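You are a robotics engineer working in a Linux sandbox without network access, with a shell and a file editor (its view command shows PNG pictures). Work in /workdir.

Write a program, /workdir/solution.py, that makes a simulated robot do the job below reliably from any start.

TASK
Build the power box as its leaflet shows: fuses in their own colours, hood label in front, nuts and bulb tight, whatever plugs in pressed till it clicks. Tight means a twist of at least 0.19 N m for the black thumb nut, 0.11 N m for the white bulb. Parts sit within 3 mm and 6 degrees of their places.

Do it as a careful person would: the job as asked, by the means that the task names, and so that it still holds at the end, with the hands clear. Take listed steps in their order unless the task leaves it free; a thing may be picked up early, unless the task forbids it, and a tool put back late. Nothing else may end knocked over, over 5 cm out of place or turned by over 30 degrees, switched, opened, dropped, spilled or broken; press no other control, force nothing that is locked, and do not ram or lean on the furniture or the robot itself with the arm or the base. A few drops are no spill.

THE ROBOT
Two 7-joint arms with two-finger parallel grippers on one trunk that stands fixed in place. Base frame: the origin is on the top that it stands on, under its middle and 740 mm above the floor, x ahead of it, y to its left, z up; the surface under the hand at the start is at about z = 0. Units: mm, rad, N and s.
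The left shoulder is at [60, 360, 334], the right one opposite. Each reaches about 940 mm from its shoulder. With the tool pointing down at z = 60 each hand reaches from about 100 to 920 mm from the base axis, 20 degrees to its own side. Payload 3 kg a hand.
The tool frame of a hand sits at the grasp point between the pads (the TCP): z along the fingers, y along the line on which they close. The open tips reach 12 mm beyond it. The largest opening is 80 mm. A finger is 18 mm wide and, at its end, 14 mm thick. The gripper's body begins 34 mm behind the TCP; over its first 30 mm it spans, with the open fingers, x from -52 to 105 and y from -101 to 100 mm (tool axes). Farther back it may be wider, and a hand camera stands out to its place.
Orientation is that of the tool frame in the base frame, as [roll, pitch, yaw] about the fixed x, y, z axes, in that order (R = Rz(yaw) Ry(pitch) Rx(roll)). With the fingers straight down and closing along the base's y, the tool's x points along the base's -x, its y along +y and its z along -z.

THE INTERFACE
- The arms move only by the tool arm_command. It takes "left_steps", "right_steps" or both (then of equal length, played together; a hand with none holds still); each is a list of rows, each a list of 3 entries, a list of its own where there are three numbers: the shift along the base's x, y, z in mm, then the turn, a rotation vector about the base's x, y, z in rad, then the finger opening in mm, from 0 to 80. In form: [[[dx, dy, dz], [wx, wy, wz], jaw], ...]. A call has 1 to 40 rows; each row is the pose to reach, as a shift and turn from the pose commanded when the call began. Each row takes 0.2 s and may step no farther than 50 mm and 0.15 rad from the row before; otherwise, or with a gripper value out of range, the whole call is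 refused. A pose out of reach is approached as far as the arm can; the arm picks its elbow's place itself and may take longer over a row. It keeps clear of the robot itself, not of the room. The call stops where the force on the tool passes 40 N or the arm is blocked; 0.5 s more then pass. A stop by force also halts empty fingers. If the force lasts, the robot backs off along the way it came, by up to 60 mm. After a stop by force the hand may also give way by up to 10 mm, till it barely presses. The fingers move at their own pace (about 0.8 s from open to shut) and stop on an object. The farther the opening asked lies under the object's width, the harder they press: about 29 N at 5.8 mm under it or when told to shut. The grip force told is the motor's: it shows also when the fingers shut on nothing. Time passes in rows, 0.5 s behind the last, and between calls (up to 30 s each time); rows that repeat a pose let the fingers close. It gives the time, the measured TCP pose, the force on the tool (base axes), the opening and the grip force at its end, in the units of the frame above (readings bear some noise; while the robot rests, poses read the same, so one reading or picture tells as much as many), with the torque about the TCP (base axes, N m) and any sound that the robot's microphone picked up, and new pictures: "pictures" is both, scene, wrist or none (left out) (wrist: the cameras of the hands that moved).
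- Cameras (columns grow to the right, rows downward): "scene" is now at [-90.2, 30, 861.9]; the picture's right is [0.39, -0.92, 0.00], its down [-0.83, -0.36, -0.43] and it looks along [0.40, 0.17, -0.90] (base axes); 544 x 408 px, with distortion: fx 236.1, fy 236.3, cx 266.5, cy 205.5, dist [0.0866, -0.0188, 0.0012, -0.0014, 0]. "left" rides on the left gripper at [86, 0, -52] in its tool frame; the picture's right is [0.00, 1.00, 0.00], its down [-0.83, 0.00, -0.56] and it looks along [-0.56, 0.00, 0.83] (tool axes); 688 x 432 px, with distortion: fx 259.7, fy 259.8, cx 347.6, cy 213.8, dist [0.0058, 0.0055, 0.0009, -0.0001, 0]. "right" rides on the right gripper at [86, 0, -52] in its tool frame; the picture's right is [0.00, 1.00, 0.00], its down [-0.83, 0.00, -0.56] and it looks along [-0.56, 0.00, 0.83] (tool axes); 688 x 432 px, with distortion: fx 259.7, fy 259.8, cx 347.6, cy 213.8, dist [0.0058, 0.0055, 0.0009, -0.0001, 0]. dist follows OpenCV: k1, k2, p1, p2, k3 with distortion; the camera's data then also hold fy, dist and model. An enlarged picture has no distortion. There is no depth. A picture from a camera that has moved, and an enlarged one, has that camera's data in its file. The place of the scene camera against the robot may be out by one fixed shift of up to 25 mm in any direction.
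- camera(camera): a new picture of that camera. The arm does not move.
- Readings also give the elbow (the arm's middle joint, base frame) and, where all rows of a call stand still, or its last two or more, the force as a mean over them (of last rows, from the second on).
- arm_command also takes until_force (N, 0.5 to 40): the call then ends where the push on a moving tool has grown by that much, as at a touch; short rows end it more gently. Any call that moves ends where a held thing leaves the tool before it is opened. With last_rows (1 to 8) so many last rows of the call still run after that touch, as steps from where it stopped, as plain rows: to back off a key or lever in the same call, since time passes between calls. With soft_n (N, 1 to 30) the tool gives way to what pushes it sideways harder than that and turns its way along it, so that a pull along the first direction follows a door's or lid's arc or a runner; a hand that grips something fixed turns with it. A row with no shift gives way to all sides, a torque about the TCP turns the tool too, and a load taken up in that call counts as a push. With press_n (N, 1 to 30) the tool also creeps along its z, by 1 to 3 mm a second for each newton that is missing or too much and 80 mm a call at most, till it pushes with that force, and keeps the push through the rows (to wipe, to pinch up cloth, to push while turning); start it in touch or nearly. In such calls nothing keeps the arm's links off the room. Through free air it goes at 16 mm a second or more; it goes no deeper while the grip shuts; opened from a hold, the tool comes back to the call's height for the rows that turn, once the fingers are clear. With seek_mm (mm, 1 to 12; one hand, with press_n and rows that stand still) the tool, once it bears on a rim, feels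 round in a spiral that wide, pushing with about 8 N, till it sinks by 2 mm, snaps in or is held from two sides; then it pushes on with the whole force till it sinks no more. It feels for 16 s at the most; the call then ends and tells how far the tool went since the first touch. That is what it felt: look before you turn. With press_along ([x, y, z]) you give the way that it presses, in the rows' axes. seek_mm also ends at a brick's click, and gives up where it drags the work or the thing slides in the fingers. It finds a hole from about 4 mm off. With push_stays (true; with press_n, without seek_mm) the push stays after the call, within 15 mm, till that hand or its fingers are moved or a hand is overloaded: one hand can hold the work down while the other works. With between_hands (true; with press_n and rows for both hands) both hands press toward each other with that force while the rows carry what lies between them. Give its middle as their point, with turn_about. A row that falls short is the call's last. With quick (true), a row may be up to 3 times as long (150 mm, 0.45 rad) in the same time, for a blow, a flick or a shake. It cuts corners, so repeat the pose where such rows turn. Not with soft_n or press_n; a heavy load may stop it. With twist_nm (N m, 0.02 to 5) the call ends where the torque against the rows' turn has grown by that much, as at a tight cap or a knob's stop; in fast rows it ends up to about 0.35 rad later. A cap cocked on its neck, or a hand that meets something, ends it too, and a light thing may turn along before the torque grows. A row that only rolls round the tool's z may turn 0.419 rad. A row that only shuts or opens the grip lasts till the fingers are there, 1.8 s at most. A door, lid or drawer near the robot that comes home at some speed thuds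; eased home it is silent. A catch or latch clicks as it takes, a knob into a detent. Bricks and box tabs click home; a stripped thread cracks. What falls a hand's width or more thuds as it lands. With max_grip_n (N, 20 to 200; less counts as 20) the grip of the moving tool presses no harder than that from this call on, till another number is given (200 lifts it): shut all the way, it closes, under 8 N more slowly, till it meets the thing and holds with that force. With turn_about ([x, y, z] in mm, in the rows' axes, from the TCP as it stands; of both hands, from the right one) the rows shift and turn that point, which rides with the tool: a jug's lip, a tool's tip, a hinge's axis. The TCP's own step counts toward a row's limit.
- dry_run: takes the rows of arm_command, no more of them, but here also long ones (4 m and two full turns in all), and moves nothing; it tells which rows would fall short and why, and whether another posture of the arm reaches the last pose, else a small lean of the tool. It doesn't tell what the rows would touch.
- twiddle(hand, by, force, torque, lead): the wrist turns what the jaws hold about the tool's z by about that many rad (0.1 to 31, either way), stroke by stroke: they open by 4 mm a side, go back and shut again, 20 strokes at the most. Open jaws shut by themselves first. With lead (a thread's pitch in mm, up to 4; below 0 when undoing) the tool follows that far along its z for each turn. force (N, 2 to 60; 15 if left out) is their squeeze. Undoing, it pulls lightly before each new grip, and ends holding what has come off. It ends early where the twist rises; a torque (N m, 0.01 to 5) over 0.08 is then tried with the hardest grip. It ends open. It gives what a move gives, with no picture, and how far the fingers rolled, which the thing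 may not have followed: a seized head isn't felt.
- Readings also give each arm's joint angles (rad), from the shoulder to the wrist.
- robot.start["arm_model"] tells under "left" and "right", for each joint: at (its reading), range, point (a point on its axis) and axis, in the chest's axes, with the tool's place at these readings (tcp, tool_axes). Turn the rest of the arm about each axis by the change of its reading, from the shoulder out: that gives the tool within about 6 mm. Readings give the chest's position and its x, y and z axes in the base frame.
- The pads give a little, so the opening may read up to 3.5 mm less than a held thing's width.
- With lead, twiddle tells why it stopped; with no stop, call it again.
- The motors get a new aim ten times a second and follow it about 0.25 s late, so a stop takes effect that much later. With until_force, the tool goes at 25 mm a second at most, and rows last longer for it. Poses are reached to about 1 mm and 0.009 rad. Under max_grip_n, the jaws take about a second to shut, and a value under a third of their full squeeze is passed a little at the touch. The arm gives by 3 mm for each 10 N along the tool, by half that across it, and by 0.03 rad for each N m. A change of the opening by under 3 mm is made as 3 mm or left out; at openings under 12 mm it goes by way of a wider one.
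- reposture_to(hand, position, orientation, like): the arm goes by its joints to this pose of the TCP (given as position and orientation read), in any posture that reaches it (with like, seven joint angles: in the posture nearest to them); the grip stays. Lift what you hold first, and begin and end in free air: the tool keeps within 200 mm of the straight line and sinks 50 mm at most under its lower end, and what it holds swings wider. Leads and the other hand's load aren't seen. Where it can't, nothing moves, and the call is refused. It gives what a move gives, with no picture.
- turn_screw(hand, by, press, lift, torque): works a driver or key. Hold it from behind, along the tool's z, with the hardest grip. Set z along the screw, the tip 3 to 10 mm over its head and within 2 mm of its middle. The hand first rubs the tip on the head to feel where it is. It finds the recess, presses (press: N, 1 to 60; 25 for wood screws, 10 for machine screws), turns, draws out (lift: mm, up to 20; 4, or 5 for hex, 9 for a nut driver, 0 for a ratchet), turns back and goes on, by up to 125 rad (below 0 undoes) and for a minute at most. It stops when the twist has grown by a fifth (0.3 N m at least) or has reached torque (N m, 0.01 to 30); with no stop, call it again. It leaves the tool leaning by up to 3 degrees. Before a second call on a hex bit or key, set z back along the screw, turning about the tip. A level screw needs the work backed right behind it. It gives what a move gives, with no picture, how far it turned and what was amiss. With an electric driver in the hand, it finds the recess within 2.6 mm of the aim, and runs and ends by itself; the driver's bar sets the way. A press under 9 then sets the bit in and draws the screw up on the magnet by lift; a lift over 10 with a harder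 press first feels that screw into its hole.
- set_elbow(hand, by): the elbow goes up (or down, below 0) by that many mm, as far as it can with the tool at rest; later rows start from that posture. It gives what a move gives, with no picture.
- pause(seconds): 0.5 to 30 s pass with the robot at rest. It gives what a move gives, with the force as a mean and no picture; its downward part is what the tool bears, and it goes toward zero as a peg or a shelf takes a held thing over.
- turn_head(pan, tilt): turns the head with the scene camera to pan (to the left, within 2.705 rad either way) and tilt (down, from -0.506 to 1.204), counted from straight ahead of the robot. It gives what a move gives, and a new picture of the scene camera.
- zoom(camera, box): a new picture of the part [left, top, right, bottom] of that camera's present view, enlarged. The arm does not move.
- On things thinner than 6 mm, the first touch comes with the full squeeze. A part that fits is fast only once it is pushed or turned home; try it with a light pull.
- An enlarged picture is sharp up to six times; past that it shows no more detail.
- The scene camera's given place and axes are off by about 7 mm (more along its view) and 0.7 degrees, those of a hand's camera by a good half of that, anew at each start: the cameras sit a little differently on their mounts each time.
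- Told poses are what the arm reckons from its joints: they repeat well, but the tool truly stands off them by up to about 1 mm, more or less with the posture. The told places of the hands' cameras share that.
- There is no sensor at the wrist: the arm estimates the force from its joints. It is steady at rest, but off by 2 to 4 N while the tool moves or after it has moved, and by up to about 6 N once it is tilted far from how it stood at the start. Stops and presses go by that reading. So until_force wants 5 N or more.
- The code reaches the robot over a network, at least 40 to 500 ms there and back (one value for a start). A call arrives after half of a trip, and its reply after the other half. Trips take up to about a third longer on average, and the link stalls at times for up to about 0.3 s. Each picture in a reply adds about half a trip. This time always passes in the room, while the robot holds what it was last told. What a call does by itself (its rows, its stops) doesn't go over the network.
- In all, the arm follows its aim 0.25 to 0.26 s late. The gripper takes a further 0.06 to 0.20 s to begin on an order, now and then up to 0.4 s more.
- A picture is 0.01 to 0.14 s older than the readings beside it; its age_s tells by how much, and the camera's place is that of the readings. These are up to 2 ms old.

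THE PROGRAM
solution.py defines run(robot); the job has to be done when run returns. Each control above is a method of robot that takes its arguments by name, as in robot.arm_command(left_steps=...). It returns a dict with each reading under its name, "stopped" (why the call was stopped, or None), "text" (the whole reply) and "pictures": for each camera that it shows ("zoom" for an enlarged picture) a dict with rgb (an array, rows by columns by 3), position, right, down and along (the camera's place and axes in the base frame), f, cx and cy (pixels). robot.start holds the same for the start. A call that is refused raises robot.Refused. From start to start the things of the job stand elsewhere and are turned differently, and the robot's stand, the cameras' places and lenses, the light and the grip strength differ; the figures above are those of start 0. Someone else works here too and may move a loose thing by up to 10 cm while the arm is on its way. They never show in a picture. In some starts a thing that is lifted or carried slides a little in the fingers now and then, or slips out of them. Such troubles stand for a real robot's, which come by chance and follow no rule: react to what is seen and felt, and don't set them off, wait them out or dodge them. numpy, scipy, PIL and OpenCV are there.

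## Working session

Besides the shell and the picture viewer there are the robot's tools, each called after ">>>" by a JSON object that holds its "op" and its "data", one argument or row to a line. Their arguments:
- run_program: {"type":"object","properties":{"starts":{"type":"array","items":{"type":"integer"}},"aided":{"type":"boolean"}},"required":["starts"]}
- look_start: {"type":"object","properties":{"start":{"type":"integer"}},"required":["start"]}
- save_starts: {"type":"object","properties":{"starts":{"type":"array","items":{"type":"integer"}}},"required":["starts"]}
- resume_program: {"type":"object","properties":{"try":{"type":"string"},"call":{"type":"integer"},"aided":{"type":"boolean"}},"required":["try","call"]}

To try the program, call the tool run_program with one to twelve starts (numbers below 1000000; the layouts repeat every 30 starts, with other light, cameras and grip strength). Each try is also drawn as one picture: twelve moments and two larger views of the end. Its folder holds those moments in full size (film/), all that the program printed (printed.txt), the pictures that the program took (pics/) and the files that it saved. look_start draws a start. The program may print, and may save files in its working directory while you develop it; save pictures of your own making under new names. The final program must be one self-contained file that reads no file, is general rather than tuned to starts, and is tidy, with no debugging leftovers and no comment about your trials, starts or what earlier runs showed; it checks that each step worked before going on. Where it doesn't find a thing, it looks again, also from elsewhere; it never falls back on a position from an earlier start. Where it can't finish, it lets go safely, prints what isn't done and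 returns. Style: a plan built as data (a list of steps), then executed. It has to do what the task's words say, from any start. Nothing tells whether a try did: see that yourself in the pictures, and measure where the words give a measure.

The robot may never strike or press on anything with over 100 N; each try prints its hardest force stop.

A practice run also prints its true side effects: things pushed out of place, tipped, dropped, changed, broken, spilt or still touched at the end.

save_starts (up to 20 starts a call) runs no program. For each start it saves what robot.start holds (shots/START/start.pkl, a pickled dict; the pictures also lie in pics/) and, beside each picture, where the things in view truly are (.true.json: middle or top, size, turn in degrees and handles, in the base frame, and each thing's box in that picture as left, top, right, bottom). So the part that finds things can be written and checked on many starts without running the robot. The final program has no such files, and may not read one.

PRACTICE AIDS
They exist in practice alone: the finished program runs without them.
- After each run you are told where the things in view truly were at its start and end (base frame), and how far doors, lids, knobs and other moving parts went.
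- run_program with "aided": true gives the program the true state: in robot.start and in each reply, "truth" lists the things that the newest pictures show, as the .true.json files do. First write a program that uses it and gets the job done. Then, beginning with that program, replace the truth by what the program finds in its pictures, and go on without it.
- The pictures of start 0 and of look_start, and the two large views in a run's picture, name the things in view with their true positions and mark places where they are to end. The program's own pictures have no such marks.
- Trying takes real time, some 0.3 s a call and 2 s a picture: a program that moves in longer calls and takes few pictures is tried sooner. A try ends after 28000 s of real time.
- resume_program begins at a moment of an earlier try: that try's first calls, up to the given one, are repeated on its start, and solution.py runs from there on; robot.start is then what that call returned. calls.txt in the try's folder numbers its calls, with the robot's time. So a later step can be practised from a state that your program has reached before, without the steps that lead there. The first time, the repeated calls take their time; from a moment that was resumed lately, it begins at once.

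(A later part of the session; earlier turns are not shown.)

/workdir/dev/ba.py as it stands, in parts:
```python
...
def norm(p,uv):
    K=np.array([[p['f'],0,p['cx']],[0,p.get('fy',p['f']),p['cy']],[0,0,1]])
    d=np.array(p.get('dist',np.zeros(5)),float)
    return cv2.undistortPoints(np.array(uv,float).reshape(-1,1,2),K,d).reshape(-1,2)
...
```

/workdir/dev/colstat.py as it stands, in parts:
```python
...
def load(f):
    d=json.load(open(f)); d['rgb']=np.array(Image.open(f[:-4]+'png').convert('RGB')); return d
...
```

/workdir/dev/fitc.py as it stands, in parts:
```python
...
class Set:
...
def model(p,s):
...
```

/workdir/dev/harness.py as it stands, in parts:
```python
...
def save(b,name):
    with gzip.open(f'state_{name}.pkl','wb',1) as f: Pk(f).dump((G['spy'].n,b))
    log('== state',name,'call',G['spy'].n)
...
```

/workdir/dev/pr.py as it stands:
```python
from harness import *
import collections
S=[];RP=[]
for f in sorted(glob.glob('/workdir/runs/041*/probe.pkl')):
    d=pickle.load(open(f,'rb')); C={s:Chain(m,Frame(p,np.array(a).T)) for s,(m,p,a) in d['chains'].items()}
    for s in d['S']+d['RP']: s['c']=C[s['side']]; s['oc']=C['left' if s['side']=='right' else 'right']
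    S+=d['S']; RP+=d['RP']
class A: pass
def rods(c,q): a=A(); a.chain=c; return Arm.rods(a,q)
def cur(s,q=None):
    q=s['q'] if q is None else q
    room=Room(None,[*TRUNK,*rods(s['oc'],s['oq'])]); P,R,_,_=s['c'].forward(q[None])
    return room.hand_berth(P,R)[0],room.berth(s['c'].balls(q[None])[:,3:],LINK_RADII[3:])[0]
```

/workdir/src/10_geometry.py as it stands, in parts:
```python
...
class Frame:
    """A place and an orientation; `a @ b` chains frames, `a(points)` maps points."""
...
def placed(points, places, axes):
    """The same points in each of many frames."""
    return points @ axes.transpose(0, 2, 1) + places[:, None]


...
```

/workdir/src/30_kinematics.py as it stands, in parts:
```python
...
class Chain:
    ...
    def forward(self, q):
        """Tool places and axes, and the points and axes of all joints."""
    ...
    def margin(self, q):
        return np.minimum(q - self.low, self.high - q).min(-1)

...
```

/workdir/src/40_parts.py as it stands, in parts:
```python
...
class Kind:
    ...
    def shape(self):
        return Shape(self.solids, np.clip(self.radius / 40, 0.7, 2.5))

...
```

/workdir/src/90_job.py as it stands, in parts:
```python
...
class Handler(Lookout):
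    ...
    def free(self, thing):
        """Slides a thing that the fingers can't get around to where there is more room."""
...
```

```bash
cd /workdir/dev; cat > t.py <<'E'
from fitc import *
p=pickle.load(open('fitc.pkl','rb'))
rows=[]
for s in RP:
    path=[dict(s,q=s['q0']+k*(s['q']-s['q0'])) for k in np.linspace(0,1,13)]
    V,K=model(p,Set(path)); d=V.min(1); P=s['c'].forward(np.array([x['q'] for x in path]))[0]
    rows.append((s['ok'],d[0],d[-1],d.min(),np.abs(s['q']-s['q0']).max(),s['c'].margin(s['q']),abs(s['q'][5]),P[:,2].min(),np.abs(s['got']-s['q']).max(), ['o' in K[V[-1].argmin()][0][:1]][0]))
R=np.array(rows,float); ok=R[:,0]>0; np.save('rp.npy',R)
for name,c in(('goal',2),('pathmin',3),('start',1)):
    print(name,[(lo,int(((R[:,c]>=lo)&(R[:,c]<hi)).sum()),round(1-ok[(R[:,c]>=lo)&(R[:,c]<hi)].mean(),2)) for lo,hi in zip([-50,10,20,30,35,40,45,50,55,60,70,80],[10,20,30,35,40,45,50,55,60,70,80,999])])
print('dq of accepted',np.percentile(R[ok,8],[50,90,95,99,100]))
m=~ok&(R[:,2]>55); print(R[m][:25,1:])
E
python t.py
```

```text
goal [(-50, 12, np.float64(0.75)), (10, 16, np.float64(0.0)), (20, 44, np.float64(0.16)), (30, 56, np.float64(0.16)), (35, 112, np.float64(0.23)), (40, 157, np.float64(0.48)), (45, 173, np.float64(0.45)), (50, 133, np.float64(0.3)), (55, 160, np.float64(0.31)), (60, 289, np.float64(0.23)), (70, 169, np.float64(0.17)), (80, 1321, np.float64(0.0))]
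pathmin [(-50, 14, np.float64(0.64)), (10, 43, np.float64(0.0)), (20, 122, np.float64(0.06)), (30, 128, np.float64(0.17)), (35, 172, np.float64(0.2)), (40, 207, np.float64(0.33)), (45, 206, np.float64(0.35)), (50, 172, np.float64(0.27)), (55, 174, np.float64(0.28)), (60, 288, np.float64(0.2)), (70, 151, np.float64(0.18)), (80, 965, np.float64(0.01))]
start [(-50, 2, np.float64(0.0)), (10, 12, np.float64(0.08)), (20, 27, np.float64(0.04)), (30, 39, np.float64(0.1)), (35, 79, np.float64(0.22)), (40, 89, np.float64(0.03)), (45, 108, np.float64(0.11)), (50, 154, np.float64(0.46)), (55, 145, np.float64(0.29)), (60, 288, np.float64(0.18)), (70, 220, np.float64(0.31)), (80, 1479, np.float64(0.08))]
dq of accepted [0.02 0.08 0.14 0.31 0.75]
[[208.8   57.55  57.55   1.74   0.1    0.48 223.42   1.74   0.  ]
 [175.87  57.55  57.55   0.94   0.1    0.48 223.92   0.94   0.  ]
 [120.96  57.55  57.55   0.54   0.1    0.48 224.05   0.54   0.  ]
 [ 87.14  57.55  57.55   0.34   0.1    0.48 224.05   0.34   0.  ]
 [ 80.04  57.55  57.55   0.14   0.1    0.48 224.05   0.14   0.  ]
 [ 84.09  66.13  66.13   0.14   0.17   0.26  98.72   0.14   0.  ]
 [ 77.45  61.54  61.54   0.13   0.16   0.23 104.49   0.13   0.  ]
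 [ 72.94  58.46  58.46   0.12   0.15   0.2  110.58   0.12   0.  ]
 [ 72.94  65.62  65.62   0.06   0.17   0.2  110.58   0.06   0.  ]
 [ 71.34  60.32  60.32   2.02   0.14   0.93 133.4    2.02   0.  ]
 [ 65.21  60.32  60.32   0.99   0.14   0.93 133.4    0.99   0.  ]
 [ 65.21  62.65  62.65   0.5    0.14   1.05 158.7    0.5    0.  ]
 [ 63.39  60.32  60.32   0.68   0.14   0.93 133.4    0.68   0.  ]
 [ 63.39  61.82  61.82   0.34   0.14   1.03 150.66   0.34   0.  ]
 [ 63.39  62.44  62.44   0.2    0.14   1.07 157.94   0.2    0.  ]
 [ 63.39  61.21  61.21   0.47   0.14   0.99 143.59   0.47   0.  ]
 [ 61.8   60.32  60.32   0.59   0.14   0.93 133.4    0.59   0.  ]
 [ 61.8   61.    61.     0.3    0.14   0.99 148.28   0.3    0.  ]
 [ 61.8   61.3   61.3    0.18   0.13   1.02 154.42   0.18   0.  ]
 [ 61.8   60.71  60.71   0.42   0.14   0.97 142.24   0.42   0.  ]
 [ 61.    60.32  60.32   0.52   0.14   0.93 133.4    0.52   0.  ]
 [ 61.    60.57  60.57   0.26   0.13   0.96 146.52   0.26   0.  ]
 [ 61.    60.72  60.72   0.16   0.13   0.98 151.77   0.16   0.  ]
 [ 61.    60.44  60.44   0.37   0.13   0.95 141.27   0.37   0.  ]
 [118.49  62.3   62.3    1.23   0.1    1.33 148.11   1.23   0.  ]]
```

```bash
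cd /workdir/dev; cat > t.py <<'E'
import numpy as np
R=np.load('rp.npy'); ok=R[:,0]>0
E=[-50,15,25,35,45,55,65,80,999]; M=[0,.12,.16,.2,.25,.35,9]
for m0,m1 in zip(M,M[1:]):
    s=(R[:,5]>=m0)&(R[:,5]<m1)
    print(m0,*['%3d/%-4d'%((~ok[s&(R[:,2]>=a)&(R[:,2]<b)]).sum(),(s&(R[:,2]>=a)&(R[:,2]<b)).sum()) for a,b in zip(E,E[1:])])
np.set_printoptions(precision=2,suppress=True)
m=~ok&(R[:,5]>.2)&(R[:,2]>30); print(R[m][::4,1:][:20])
E
python t.py
```

```text
0   0/0      0/1     16/27    95/124   97/171   40/108   16/71     0/53  
0.12   0/0      0/0      0/3      7/19    19/30    37/70     9/52     0/25  
0.16   0/0      0/2      0/1      0/9      1/10    14/24    20/42     2/30  
0.2   0/1      0/1      0/1      0/5      1/5      1/15     4/19     3/56  
0.25   0/1      0/2      0/10     0/22     0/22     2/25     3/34     0/218 
0.35   9/18     0/15     0/45     0/90     0/68     0/79     0/79     0/939 
[[ 58.02  69.01  58.02   0.21   0.21   0.85 107.57   0.21   0.  ]
 [ 81.8   77.83  77.83   0.06   0.21   0.11 219.78   0.06   0.  ]
 [ 89.21  51.28  51.28   0.35   0.2    2.38 266.79   0.35   0.  ]
 [ 84.17  76.3   76.3    0.07   0.2    1.06  68.22   0.07   0.  ]]
```

```bash
cd /workdir/dev; cat > t.py <<'E'
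from pr import *
ok=np.array([s['ok'] for s in RP]); Q=np.array([s['q'] for s in RP]); c=RP[0]['c']
print(RP[0]['c'].low,RP[0]['oc'].low,RP[0]['oc'].high)
for j in range(7):
    for sg,lim in((1,c.high[j]),(-1,c.low[j])):
        m=sg*(lim-Q[:,j]); o=(Q[:,3]<2.7)|(j==3); M=[0,.12,.16,.2,.25,.3,.35,.45]
        print(j+1,sg,*['%3d/%-4d'%((~ok[o&(m>=a)&(m<b)]).sum(),(o&(m>=a)&(m<b)).sum()) for a,b in zip(M,M[1:])])
E
python t.py
```

```text
[-2.86 -1.73 -2.86  0.1  -2.86 -0.58 -3.65] [-2.86 -1.73 -2.86  0.1  -2.86 -0.58 -3.65] [2.86 1.73 2.86 3.04 2.86 3.12 2.08]
1 1   0/2      0/0      0/0      0/0      0/0      0/4      0/0   
1 -1   0/0      0/0      0/0      0/0      0/16     0/0      0/0   
2 1   0/0      0/0      0/0      0/2      0/0      0/2      0/2   
2 -1   0/0      0/0      0/0      0/0      0/1      0/1      0/1   
3 1   0/0      0/0      0/0      0/0      0/1      0/1      0/1   
3 -1   0/0      0/0      0/0      0/0      0/0      0/1      0/1   
4 1 263/522   72/195   38/113    9/95     2/82     3/101    0/178 
4 -1   0/0      0/0      0/0      0/0      0/0      0/0      0/1   
5 1   0/0      0/0      0/0      0/0      0/0      0/0      0/0   
5 -1   0/0      0/0      0/0      0/0      0/0      0/0      0/2   
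6 1   0/0      0/0      0/0      0/0      0/0      0/0      0/0   
6 -1   0/4      0/0      0/0      0/1      0/2      0/0      0/10  
7 1   0/1      0/3      0/3      0/5      0/15     0/32     0/17  
7 -1   0/16     0/2      0/5      0/5      0/14     0/74     0/29  
```

```bash
cd /workdir/dev; cat > fitd.py <<'E'
from fitc import *
B=[s for s in S if s['tag']=='body' and not s['stopped']]; free=np.array([s['why']=='free' for s in B]); s=Set(B)
P0=dict(py=78,pz=-55,pr=23,py2=78,pz2=-95,pr2=21,cx=88,cz=-71,cr=19,c2x=60,c2z=-85,c2r=17,bx=-30,bz=-65,br=25,l7=43,l7z=-142,l7b=41,l7bz=-244,l7m=42,w6=49,w5=52,w5o=77,w4=42,fb=44,fr=12,fy=25,fz=0,f2y=36,f2r=12,
  col=71,colz=140,sh=77,shl=103,shl2=74,shz=0,b0=113,b0z=105,b0x=58,m0=6,m1=-169,mr=19,bar=38,barx=10,up=70,upo=0,k0=0,k0z=200,k1=60,k1z=300,kr=65,j0=0,j0z=150,jr=70)
def model(p,s):
    me,ot,N=s.me,s.ot,s.N
    T=lambda pts:placed(np.array(pts,float),me[0],me[1]); W=me[2][:,4]; fa=me[3][:,4]*s.h; side=me[3][:,5]*s.h; st=lambda *v:np.stack(v,1)
    balls={'palm':(T([(0,y*p['py'],p['pz']) for y in(-1,-.5,0,.5,1)]),p['pr']),'palm2':(T([(0,y*p['py2'],p['pz2']) for y in(-1,-.5,0,.5,1)]),p['pr2']),'cam':(T([(p['cx'],0,p['cz'])]),p['cr']),'cam2':(T([(p['c2x'],0,p['c2z'])]),p['c2r']),'box':(T([(p['bx'],0,p['bz'])]),p['br']),
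      'l7':(T([(0,0,p['l7z'])]),p['l7']),'l7m':(T([(0,0,-195)]),p['l7m']),'l7b':(T([(0,0,p['l7bz'])]),p['l7b']),'fin':(T([(0,p['fy'],p['fz']),(0,-p['fy'],p['fz'])]),p['fr']),'fin2':(T([(0,p['f2y'],-28),(0,-p['f2y'],-28)]),p['f2r']),'l6':(st(W),p['w6']),'w5':(st(W+p['w5o']*side),p['w5']),
      'w4':(st(W+77*side-55*fa),p['w4']),'fb':(st(W-120*fa+62*side,W-190*fa+25*side,W-280*fa),p['fb'])}
    rods={}
    for nm,a,h in(('',me,s.h),('o',ot,s.oh)):
        O=a[2][:,0]; c=lambda x,z:np.c_[np.full(N,x),O[:,1],np.full(N,z)]; ax=a[3][:,1]*h
        rods.update({nm+'col':(c(60,p['colz']),O,p['col']),nm+'b0':(c(p['b0x'],0),c(p['b0x'],p['b0z']),p['b0'])})
        if nm: rods.update({'osh':(O-p['shl']*ax+p['shz']*Z,O+p['shl2']*ax,p['sh']),'oup':(O+p['upo']*ax,a[2][:,2],p['up']),'ok':(c(60,p['k0z'])-p['k0']*ax,c(60,p['k1z'])-p['k1']*ax,p['kr'])})
    c=lambda x,z,y=0:np.tile([x,y,z],(N,1))
    rods.update({'mast':(c(p['m0'],100),c(p['m1'],860),p['mr']),'bar':(c(-60,75),c(p['barx'],75),p['bar']),'cyl':(c(0,0),c(0,20),62)})
    B=np.concatenate([b for b,_ in balls.values()],1); R=np.concatenate([[r]*b.shape[1] for b,r in balls.values()]); names=[m for m,(b,_) in balls.items() for _ in range(b.shape[1])]
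    V=[]
    for o,(a,e,rr) in rods.items():
        d=B-a[:,None]; sp=(e-a)[:,None]; d=d-np.clip((d*sp).sum(-1)/(sp*sp).sum(-1),0,1)[...,None]*sp; V.append(np.linalg.norm(d,axis=2)-R-rr)
    return np.stack(V,1).reshape(N,-1),[(o,m) for o in rods for m in names]
x0=np.array(list(P0.values()),float)
def f(x):
    d=model(dict(zip(P0,x)),s)[0].min(1); return np.r_[np.where(free,np.minimum(d,0),d),(x-x0)*.15]
r=least_squares(f,x0+.01,loss='soft_l1',f_scale=3,x_scale=5); p=dict(zip(P0,r.x)); print({k:round(v) for k,v in p.items()})
V,K=model(p,s); res=collections.defaultdict(list); r2=collections.defaultdict(list)
for i in range(s.N):
    k=K[V[i].argmin()]; res['free' if free[i] else k[0]].append(V[i].min())
    if not free[i]: r2[k[1]].append(V[i].min())
for R in(res,r2):
    print({k:(len(R[k]),*map(int,np.round(np.percentile(R[k],[5,50,95])))) for k in R})
print(np.percentile(V.min(1)[~free],[1,5,10,25,50,75,90,95,99]))
E
python fitd.py
```

```text
{'py': 80, 'pz': -53, 'pr': 21, 'py2': 77, 'pz2': -93, 'pr2': 22, 'cx': 91, 'cz': -65, 'cr': 15, 'c2x': 57, 'c2z': -86, 'c2r': 19, 'bx': -27, 'bz': -62, 'br': 28, 'l7': 44, 'l7z': -138, 'l7b': 41, 'l7bz': -248, 'l7m': 46, 'w6': 49, 'w5': 52, 'w5o': 77, 'w4': 43, 'fb': 44, 'fr': 8, 'fy': 29, 'fz': 6, 'f2y': 34, 'f2r': 12, 'col': 62, 'colz': 140, 'sh': 75, 'shl': 97, 'shl2': 77, 'shz': -17, 'b0': 112, 'b0z': 102, 'b0x': 59, 'm0': 3, 'm1': -175, 'mr': 21, 'bar': 38, 'barx': 10, 'up': 69, 'upo': 33, 'k0': 9, 'k0z': 180, 'k1': 77, 'k1z': 318, 'kr': 78, 'j0': 0, 'j0z': 150, 'jr': 70}
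{'osh': (312, -7, 0, 8), 'free': (106, -4, 1, 67), 'ok': (180, -6, 0, 5), 'ob0': (228, -11, 0, 7), 'mast': (268, -4, 0, 3), 'ocol': (15, -11, -5, 1), 'b0': (21, -16, 0, 9), 'oup': (25, -6, 1, 5), 'col': (19, -10, 9, 66)}
{'w5': (120, -4, 1, 6), 'l7b': (93, -4, 0, 6), 'palm': (349, -8, 0, 6), 'fin': (90, -9, 0, 8), 'l7m': (35, -5, 0, 7), 'w4': (4, 0, 0, 1), 'cam': (151, -10, 0, 8), 'palm2': (175, -7, 0, 9), 'l7': (4, -2, 0, 2), 'box': (39, -6, 0, 4), 'cam2': (1, 0, 0, 0), 'l6': (3, -1, 0, 1), 'fb': (1, 2, 2, 2), 'fin2': (3, -1, 0, 2)}
[-12.39  -7.67  -4.98  -2.16   0.12   2.3    5.18   6.94  12.12]
```

```bash
cd /workdir/dev; cat >> fitd.py <<'E'
for i in np.argsort(-V.min(1)*~free)[:10]: print(round(V[i].min()),K[V[i].argmin()],B[i]['why'][-5:],B[i]['side'],B[i]['q'],Frame(*B[i]['tool']))
E
python fitd.py | tail -10; sed -n '200,247p' ../src/10_geometry.py | head -5; cat ed.py
```

```text
67 ('col', 'fin')  body left [ 1.26 -1.44  1.02  2.96  0.48  1.75  1.91] [  4.1 214.4 258.2] [-149.8   32.2  179.1]
66 ('col', 'palm')  body left [ 1.28 -1.42  0.99  2.96  0.45  1.73  1.92] [  7.9 211.2 263.1] [-150.2   32.6 -179.7]
65 ('col', 'palm')  body left [ 1.25 -1.43  1.04  2.97  0.47  1.73  1.91] [ 12.6 212.7 255.1] [-149.3   34.   179.9]
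64 ('col', 'palm')  body left [ 1.29 -1.42  1.    2.97  0.46  1.72  1.91] [  7.8 212.3 258.2] [-151.6   32.4  179.4]
64 ('col', 'palm')  body left [ 1.26 -1.45  1.03  2.97  0.47  1.73  1.9 ] [ 10.6 212.8 256.5] [-149.6   33.2 -179.5]
22 ('mast', 'cam')  body left [ 2.28 -0.67 -1.09  3.03 -1.02  0.72 -3.08] [ 84.9  80.  142. ] [-120.2   -0.2 -178.3]
18 ('mast', 'l7m')  body left [ 0.09  0.97  1.27  2.51 -2.17  0.59 -1.82] [  32.8 -132.2  117.6] [ -98.3  -35.4 -179.5]
17 ('mast', 'palm2')  body left [ 0.59  0.08  0.8   2.62 -2.42  0.3  -0.57] [111.7 -72.9 135.2] [ -66.8  -40.7 -179.5]
15 ('col', 'fin')  body right [ 1.44 -0.71  0.13  2.97 -0.31  1.9  -3.47] [ 136.3 -278.1  277.7] [105.5  62.1 175.6]
14 ('col', 'cam')  body right [ 0.01 -0.9   0.07  3.    0.12  1.79  0.09] [ 159.1 -332.9  261.2] [ 175.2  -43.2 -178.8]
        self.weight = np.minimum(1.0, (length / counts)[edge] / spacing)
        self.sharp = (self.normals[:, 0] * self.normals[:, 1]).sum(1) < 0.8

    def hides(self, eye, points, slack=0.3):
        """Which of the points lie behind or inside this shape, seen from the eye (all in the shape's frame)."""
def sub(path, old, new, count=1):
    import glob
    path=glob.glob(f'/workdir/src/{path}*')[0] if path[0].isdigit() else path
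    s=open(path).read(); assert old in s, (path, old); open(path,'w').write(s.replace(old,new,count))
def between(path, a, b, new):
    import glob
    path=glob.glob(f'/workdir/src/{path}*')[0] if path[0].isdigit() else path
    s=open(path).read(); i=s.index(a); j=s.index(b,i) if b else len(s); open(path,'w').write(s[:i]+new+s[j:])
```

```bash
cd /workdir; grep -E '^(--|!!|====)' runs/040_start122/log.txt | grep -A1 'red fuse' | cut -c1-170; grep -h -E 'force|N\)' runs/041*/log.txt | grep -v until_force | sed 's/ Tz .*//; s/  */ /g' | cut -c1-150 | head -20
```

```text
-- free red fuse [504.3 214.6   2.6] [-18.4   1.1  84. ] cpu 64
-- touch red fuse [504.3 214.6   2.6] [-18.4   1.1  84. ] cpu 64
-- free red fuse [475.4 213.3   4.1] [-17.9   0.3  90.8] cpu 68
-- touch red fuse [475.4 213.3   4.1] [-17.9   0.3  90.8] cpu 68
-- take red fuse [450.2 166.9   2.8] [-18.4  -1.   89.8] right cost 0.3 jaw 35 [443.1 146.1  13.9] [-108.4   -0.2 -179. ] cpu 74
-- set_down right cost 0.0 jaw 34 [613.2 -95.4  15.2] [ 120.1    0.4 -179.9] cpu 75
-- take red fuse [ 624.1 -113.9    3.4] [-149.8    0.1   88.7] right cost 0.1 jaw 35 [614.3 -97.   14.5] [ -59.8  -13.7 -179.9] cpu 81
-- set_down right cost 0.1 jaw 34 [ 391.6 -349.1   15. ] [-149.9  -12.3  179.4] cpu 82
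-- take red fuse [ 374.3 -359.2    4.8] [120.3   0.1  92.4] right cost 0.1 jaw 35 [ 391.8 -348.9   14.6] [-149.8  -17.4 -179.9] cpu 86
-- set_down right cost 0.1 jaw 34 [ 390.9 -348.7   15.7] [-149.5  -14.1 -179.9] cpu 87
-- take red fuse [ 373.5 -359.5    5.2] [120.    0.3  92.6] right cost 0.1 jaw 35 [ 391.1 -349.3   14.9] [-150.1  -17.6 -179.7] cpu 92
-- set_down right cost 0.1 jaw 34 [ 391.9 -348.2   14.5] [-150.   -16.2 -179.9] cpu 93
-- take red fuse [ 374.2 -358.7    5.1] [120.1   0.2  92.5] right cost 0.1 jaw 35 [ 391.8 -348.5   14.8] [-150.   -17.5 -179.7] cpu 99
-- set_down right cost 0.1 jaw 34 [ 392.2 -348.1   14.6] [-150.2  -15.9 -179.9] cpu 99
-- take red fuse [ 375.2 -358.9    5.3] [120.7   0.2  92.5] right cost 0.1 jaw 35 [ 392.6 -348.5   15. ] [-149.4  -17.5 -179.8] cpu 104
-- set_down right cost 0.1 jaw 34 [ 392.5 -348.    15.4] [-150.5  -16.1 -180. ] cpu 105
-- take red fuse [ 375.  -358.4    5.1] [119.6   0.3  92.6] right cost 0.1 jaw 35 [ 392.7 -348.3   14.8] [-150.5  -17.6 -179.6] cpu 110
-- set_down right cost 0.1 jaw 34 [ 392.2 -348.    14.9] [-150.2  -16.  -179.3] cpu 111
-- take red fuse [ 375.6 -358.4    4.9] [119.7   0.1  92.5] right cost 0.1 jaw 35 [ 393.3 -348.3   14.6] [-150.4  -17.5 -179.8] cpu 116
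-- set_down right cost 0.1 jaw 34 [ 391.8 -347.9   15. ] [-149.7  -16.2 -179.8] cpu 117
-- take red fuse [ 374.9 -358.7    5. ] [118.8   0.4  92.5] right cost 0.1 jaw 35 [ 392.6 -348.8   14.8] [-151.3  -17.5 -179.6] cpu 123
-- set_down right cost 0.1 jaw 34 [ 392.4 -347.9   15. ] [-150.5  -16.1 -179.9] cpu 124
-- take red fuse [ 376.  -358.5    4.5] [119.9   0.3  92.6] right cost 0.1 jaw 35 [ 392.3 -349.    14.6] [-150.2  -10.1 -179.7] cpu 129
-- set_down right cost 0.0 jaw 34 [ 614.4 -100.2   15.6] [ -60.3   -7.3 -179.7] cpu 130
-- take red fuse [ 624.2 -115.3    4.7] [-149.5   -0.1   91.1] right cost 0.1 jaw 35 [614.1 -98.   14.9] [-59.5 -16.1 179.9] cpu 135
-- set_down right cost 0.1 jaw 34 [ 392.3 -348.4   15.3] [-150.2  -14.9  179.6] cpu 136
-- take red fuse [ 374.9 -359.     5.1] [120.2   0.3  92.5] right cost 0.1 jaw 35 [ 392.4 -348.7   14.8] [-149.9  -17.5 -179.7] cpu 142
-- set_down right cost 0.1 jaw 34 [ 393.  -348.1   14.9] [-150.1  -15.4 -179.3] cpu 143
-- take red fuse [ 375.  -358.8    5.1] [119.5   0.2  92.7] right cost 0.1 jaw 35 [ 392.7 -348.7   14.8] [-150.6  -17.7 -179.8] cpu 149
-- set_down right cost 0.1 jaw 34 [ 391.2 -348.7   15.6] [-149.7  -14.7  179.9] cpu 150
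-- take red fuse [ 374.5 -359.3    5. ] [120.5   0.1  92.4] right cost 0.1 jaw 35 [ 391.9 -349.    14.7] [-149.6  -17.4 -179.9] cpu 155
-- set_down right cost 0.1 jaw 34 [ 392.2 -348.2   15.5] [-150.8  -16.1 -179.6] cpu 156
-- take red fuse [ 374.6 -359.1    4.9] [119.4   0.3  92.4] right cost 0.1 jaw 35 [ 392.2 -349.1   14.7] [-150.7  -17.4 -179.7] cpu 160
-- set_down right cost 0.1 jaw 34 [ 392.  -348.4   15.5] [-150.3  -15.6 -179.7] cpu 161
-- take red fuse [ 374.3 -359.7    5.1] [120.5   0.1  92.5] right cost 0.1 jaw 35 [ 391.7 -349.3   14.9] [-149.5  -17.5 -179.8] cpu 167
-- set_down right cost 0.1 jaw 34 [ 391.8 -348.5   14.9] [-149.6  -16.5 -179.9] cpu 167
-- take red fuse [ 374.7 -358.2    5. ] [120.1   0.3  92.4] right cost 0.1 jaw 35 [ 392.2 -348.    14.8] [-150.   -17.4 -179.7] cpu 173
-- set_down right cost 0.1 jaw 34 [ 391.9 -348.4   14.9] [-150.8  -15.6 -179.7] cpu 174
-- take red fuse [ 374.9 -359.     4.8] [119.5   0.3  92.6] right cost 0.1 jaw 35 [ 391.3 -349.6   14.9] [-150.6  -10.1 -179.7] cpu 178
-- set_down right cost 0.0 jaw 34 [ 614.5 -100.    15.3] [ -59.8   -6.9 -179.8] cpu 179
-- take red fuse [ 623.2 -113.8    4.2] [-150.6    0.6   93.5] right cost 0.0 jaw 35 [614.5 -98.4  14.1] [ -60.6   -3.5 -179.4] cpu 183
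-- set_down right cost 0.0 jaw 34 [614.1 -99.7  15.4] [ 179.1   -0.6 -178.4] cpu 184
-- take red fuse [597.5 -99.5   4.5] [89.6 -0.1 91.5] right cost 0.0 jaw 35 [617.6 -99.6  14.6] [179.7 -16.5 179.9] cpu 189
-- set_down right cost 0.1 jaw 34 [613.4 -97.5  15.4] [-60.  -16.  179.7] cpu 190
-- take red fuse [ 624.4 -116.     4.9] [-149.3   -0.2   90.6] left cost 0.4 jaw 35 [611.  -93.4  14.7] [ 120.8   23.1 -179.8] cpu 192
-- deliver  red fuse [ 623.3 -115.2   54. ] [-149.2    0.2   88.7] cpu 194
==== done red fuse into the red holder
-- take blue fuse [444.7  19.8   8. ] [-89.8  -0.2   0.8] right cost 0.0 jaw 15 [444.3  19.9  35. ] [ -89.8   -0.2 -179.2] cpu 196
40 arm_co r 2x(-7.3 33.4 -60.8 r0.1 j29) -> t 64.2 444.9 -45.1 463.4 F 0.8 -3.2 1.5 w 28.9 0.0 stopped in row 2 (right hand): the force on the tool pa
156 arm_co l 2x(0.1 -41.9 -56.6 r0.3 j37) -> t 292.6 431.5 49.6 461.2 F 0.2 1.1 -1.0 w 37.1 0.5 stopped in row 2 (right hand): the force on the tool p
173 arm_co l 2x(-0.5 -48.3 -51.0 r0.3 j26) -> t 329.3 421.3 55.3 448.0 F -0.9 0.2 -0.1 w 26.2 0.0 stopped in row 2 (left hand): the force on the tool 
217 arm_co l 2x(-9.4 -37.5 -58.9 r0.1 j49) -> t 416.7 460.9 44.5 461.6 F -0.4 0.0 -1.1 w 49.0 0.6 stopped in row 2 (right hand): the force on the tool
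157 arm_co l 2x(0.6 -39.4 -58.1 r0.1 j28) -> t 303.4 431.9 54.6 469.1 F -1.7 8.4 2.6 w 27.2 0.0 stopped in row 2 (left hand): the force on the tool pa
327 arm_co r 2x(-2.7 37.7 -58.9 r0.2 j52) -> t 619.2 440.6 -43.0 466.3 F 1.0 -2.0 -0.4 w 52.4 0.1 stopped in row 2 (left hand): the force on the tool 
67 arm_co r 2x(6.0 54.4 -43.5 r0.1 j50) -> t 122.9 420.4 -53.7 417.9 F -0.1 1.2 0.5 w 49.7 0.0 stopped in row 2 (right hand): the force on the tool pa
112 arm_co r 2x(-1.3 48.3 -50.5 r0.2 j42) -> t 221.5 429.6 -58.3 427.5 F 0.7 0.4 -1.2 w 42.2 0.1 stopped in row 2 (right hand): the force on the tool 
129 arm_co r 2x(1.7 29.6 -63.1 r0.2 j37) -> t 251.0 432.5 -45.1 470.8 F -0.9 -1.5 -0.4 w 37.3 0.1 stopped in row 2 (right hand): the force on the tool
317 arm_co l 2x(-1.5 -38.7 -58.3 r0.1 j50) -> t 622.3 434.0 54.4 464.6 F -0.7 1.6 -0.6 w 48.8 0.1 stopped in row 2 (left hand): the force on the tool 
49 arm_co r 2x(5.7 48.6 -49.6 r0.3 j41) -> t 71.0 425.2 -50.8 460.2 F -0.9 0.8 0.9 w 41.0 0.1 stopped in row 2 (left hand): the force on the tool pass
138 arm_co r 2x(-2.3 43.3 -55.0 r0.3 j49) -> t 239.4 441.6 -63.7 458.1 F -1.8 -1.6 0.5 w 49.0 0.0 stopped in row 2 (left hand): the force on the tool 
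182 arm_co r 2x(2.5 48.8 -50.3 r0.2 j37) -> t 323.5 431.7 -52.3 446.0 F -0.8 1.0 0.0 w 37.0 0.0 stopped in row 2 (left hand): the force on the tool pa
190 arm_co r 2x(-3.5 53.0 -45.7 r0.4 j24) -> t 341.5 431.9 -43.0 422.6 F -0.3 -0.2 0.2 w 24.0 0.1 stopped in row 2 (right hand): the force on the tool
198 arm_co r 2x(-6.0 29.6 -63.3 r0.2 j27) -> t 361.3 437.1 -46.9 471.4 F -0.2 -1.5 0.6 w 27.1 0.1 stopped in row 2 (left hand): the force on the tool 
166 arm_co l 2x(-5.4 -38.7 -58.0 r0.1 j45) -> t 308.9 442.3 56.1 462.8 F 3.2 2.9 -1.0 w 44.4 0.0 stopped in row 2 (left hand): the force on the tool p
310 arm_co l 2x(0.6 -29.6 -63.3 r0.2 j31) -> t 549.3 430.9 46.0 474.5 F -0.6 1.7 0.5 w 31.4 0.4 stopped in row 2 (right hand): the force on the tool p
```

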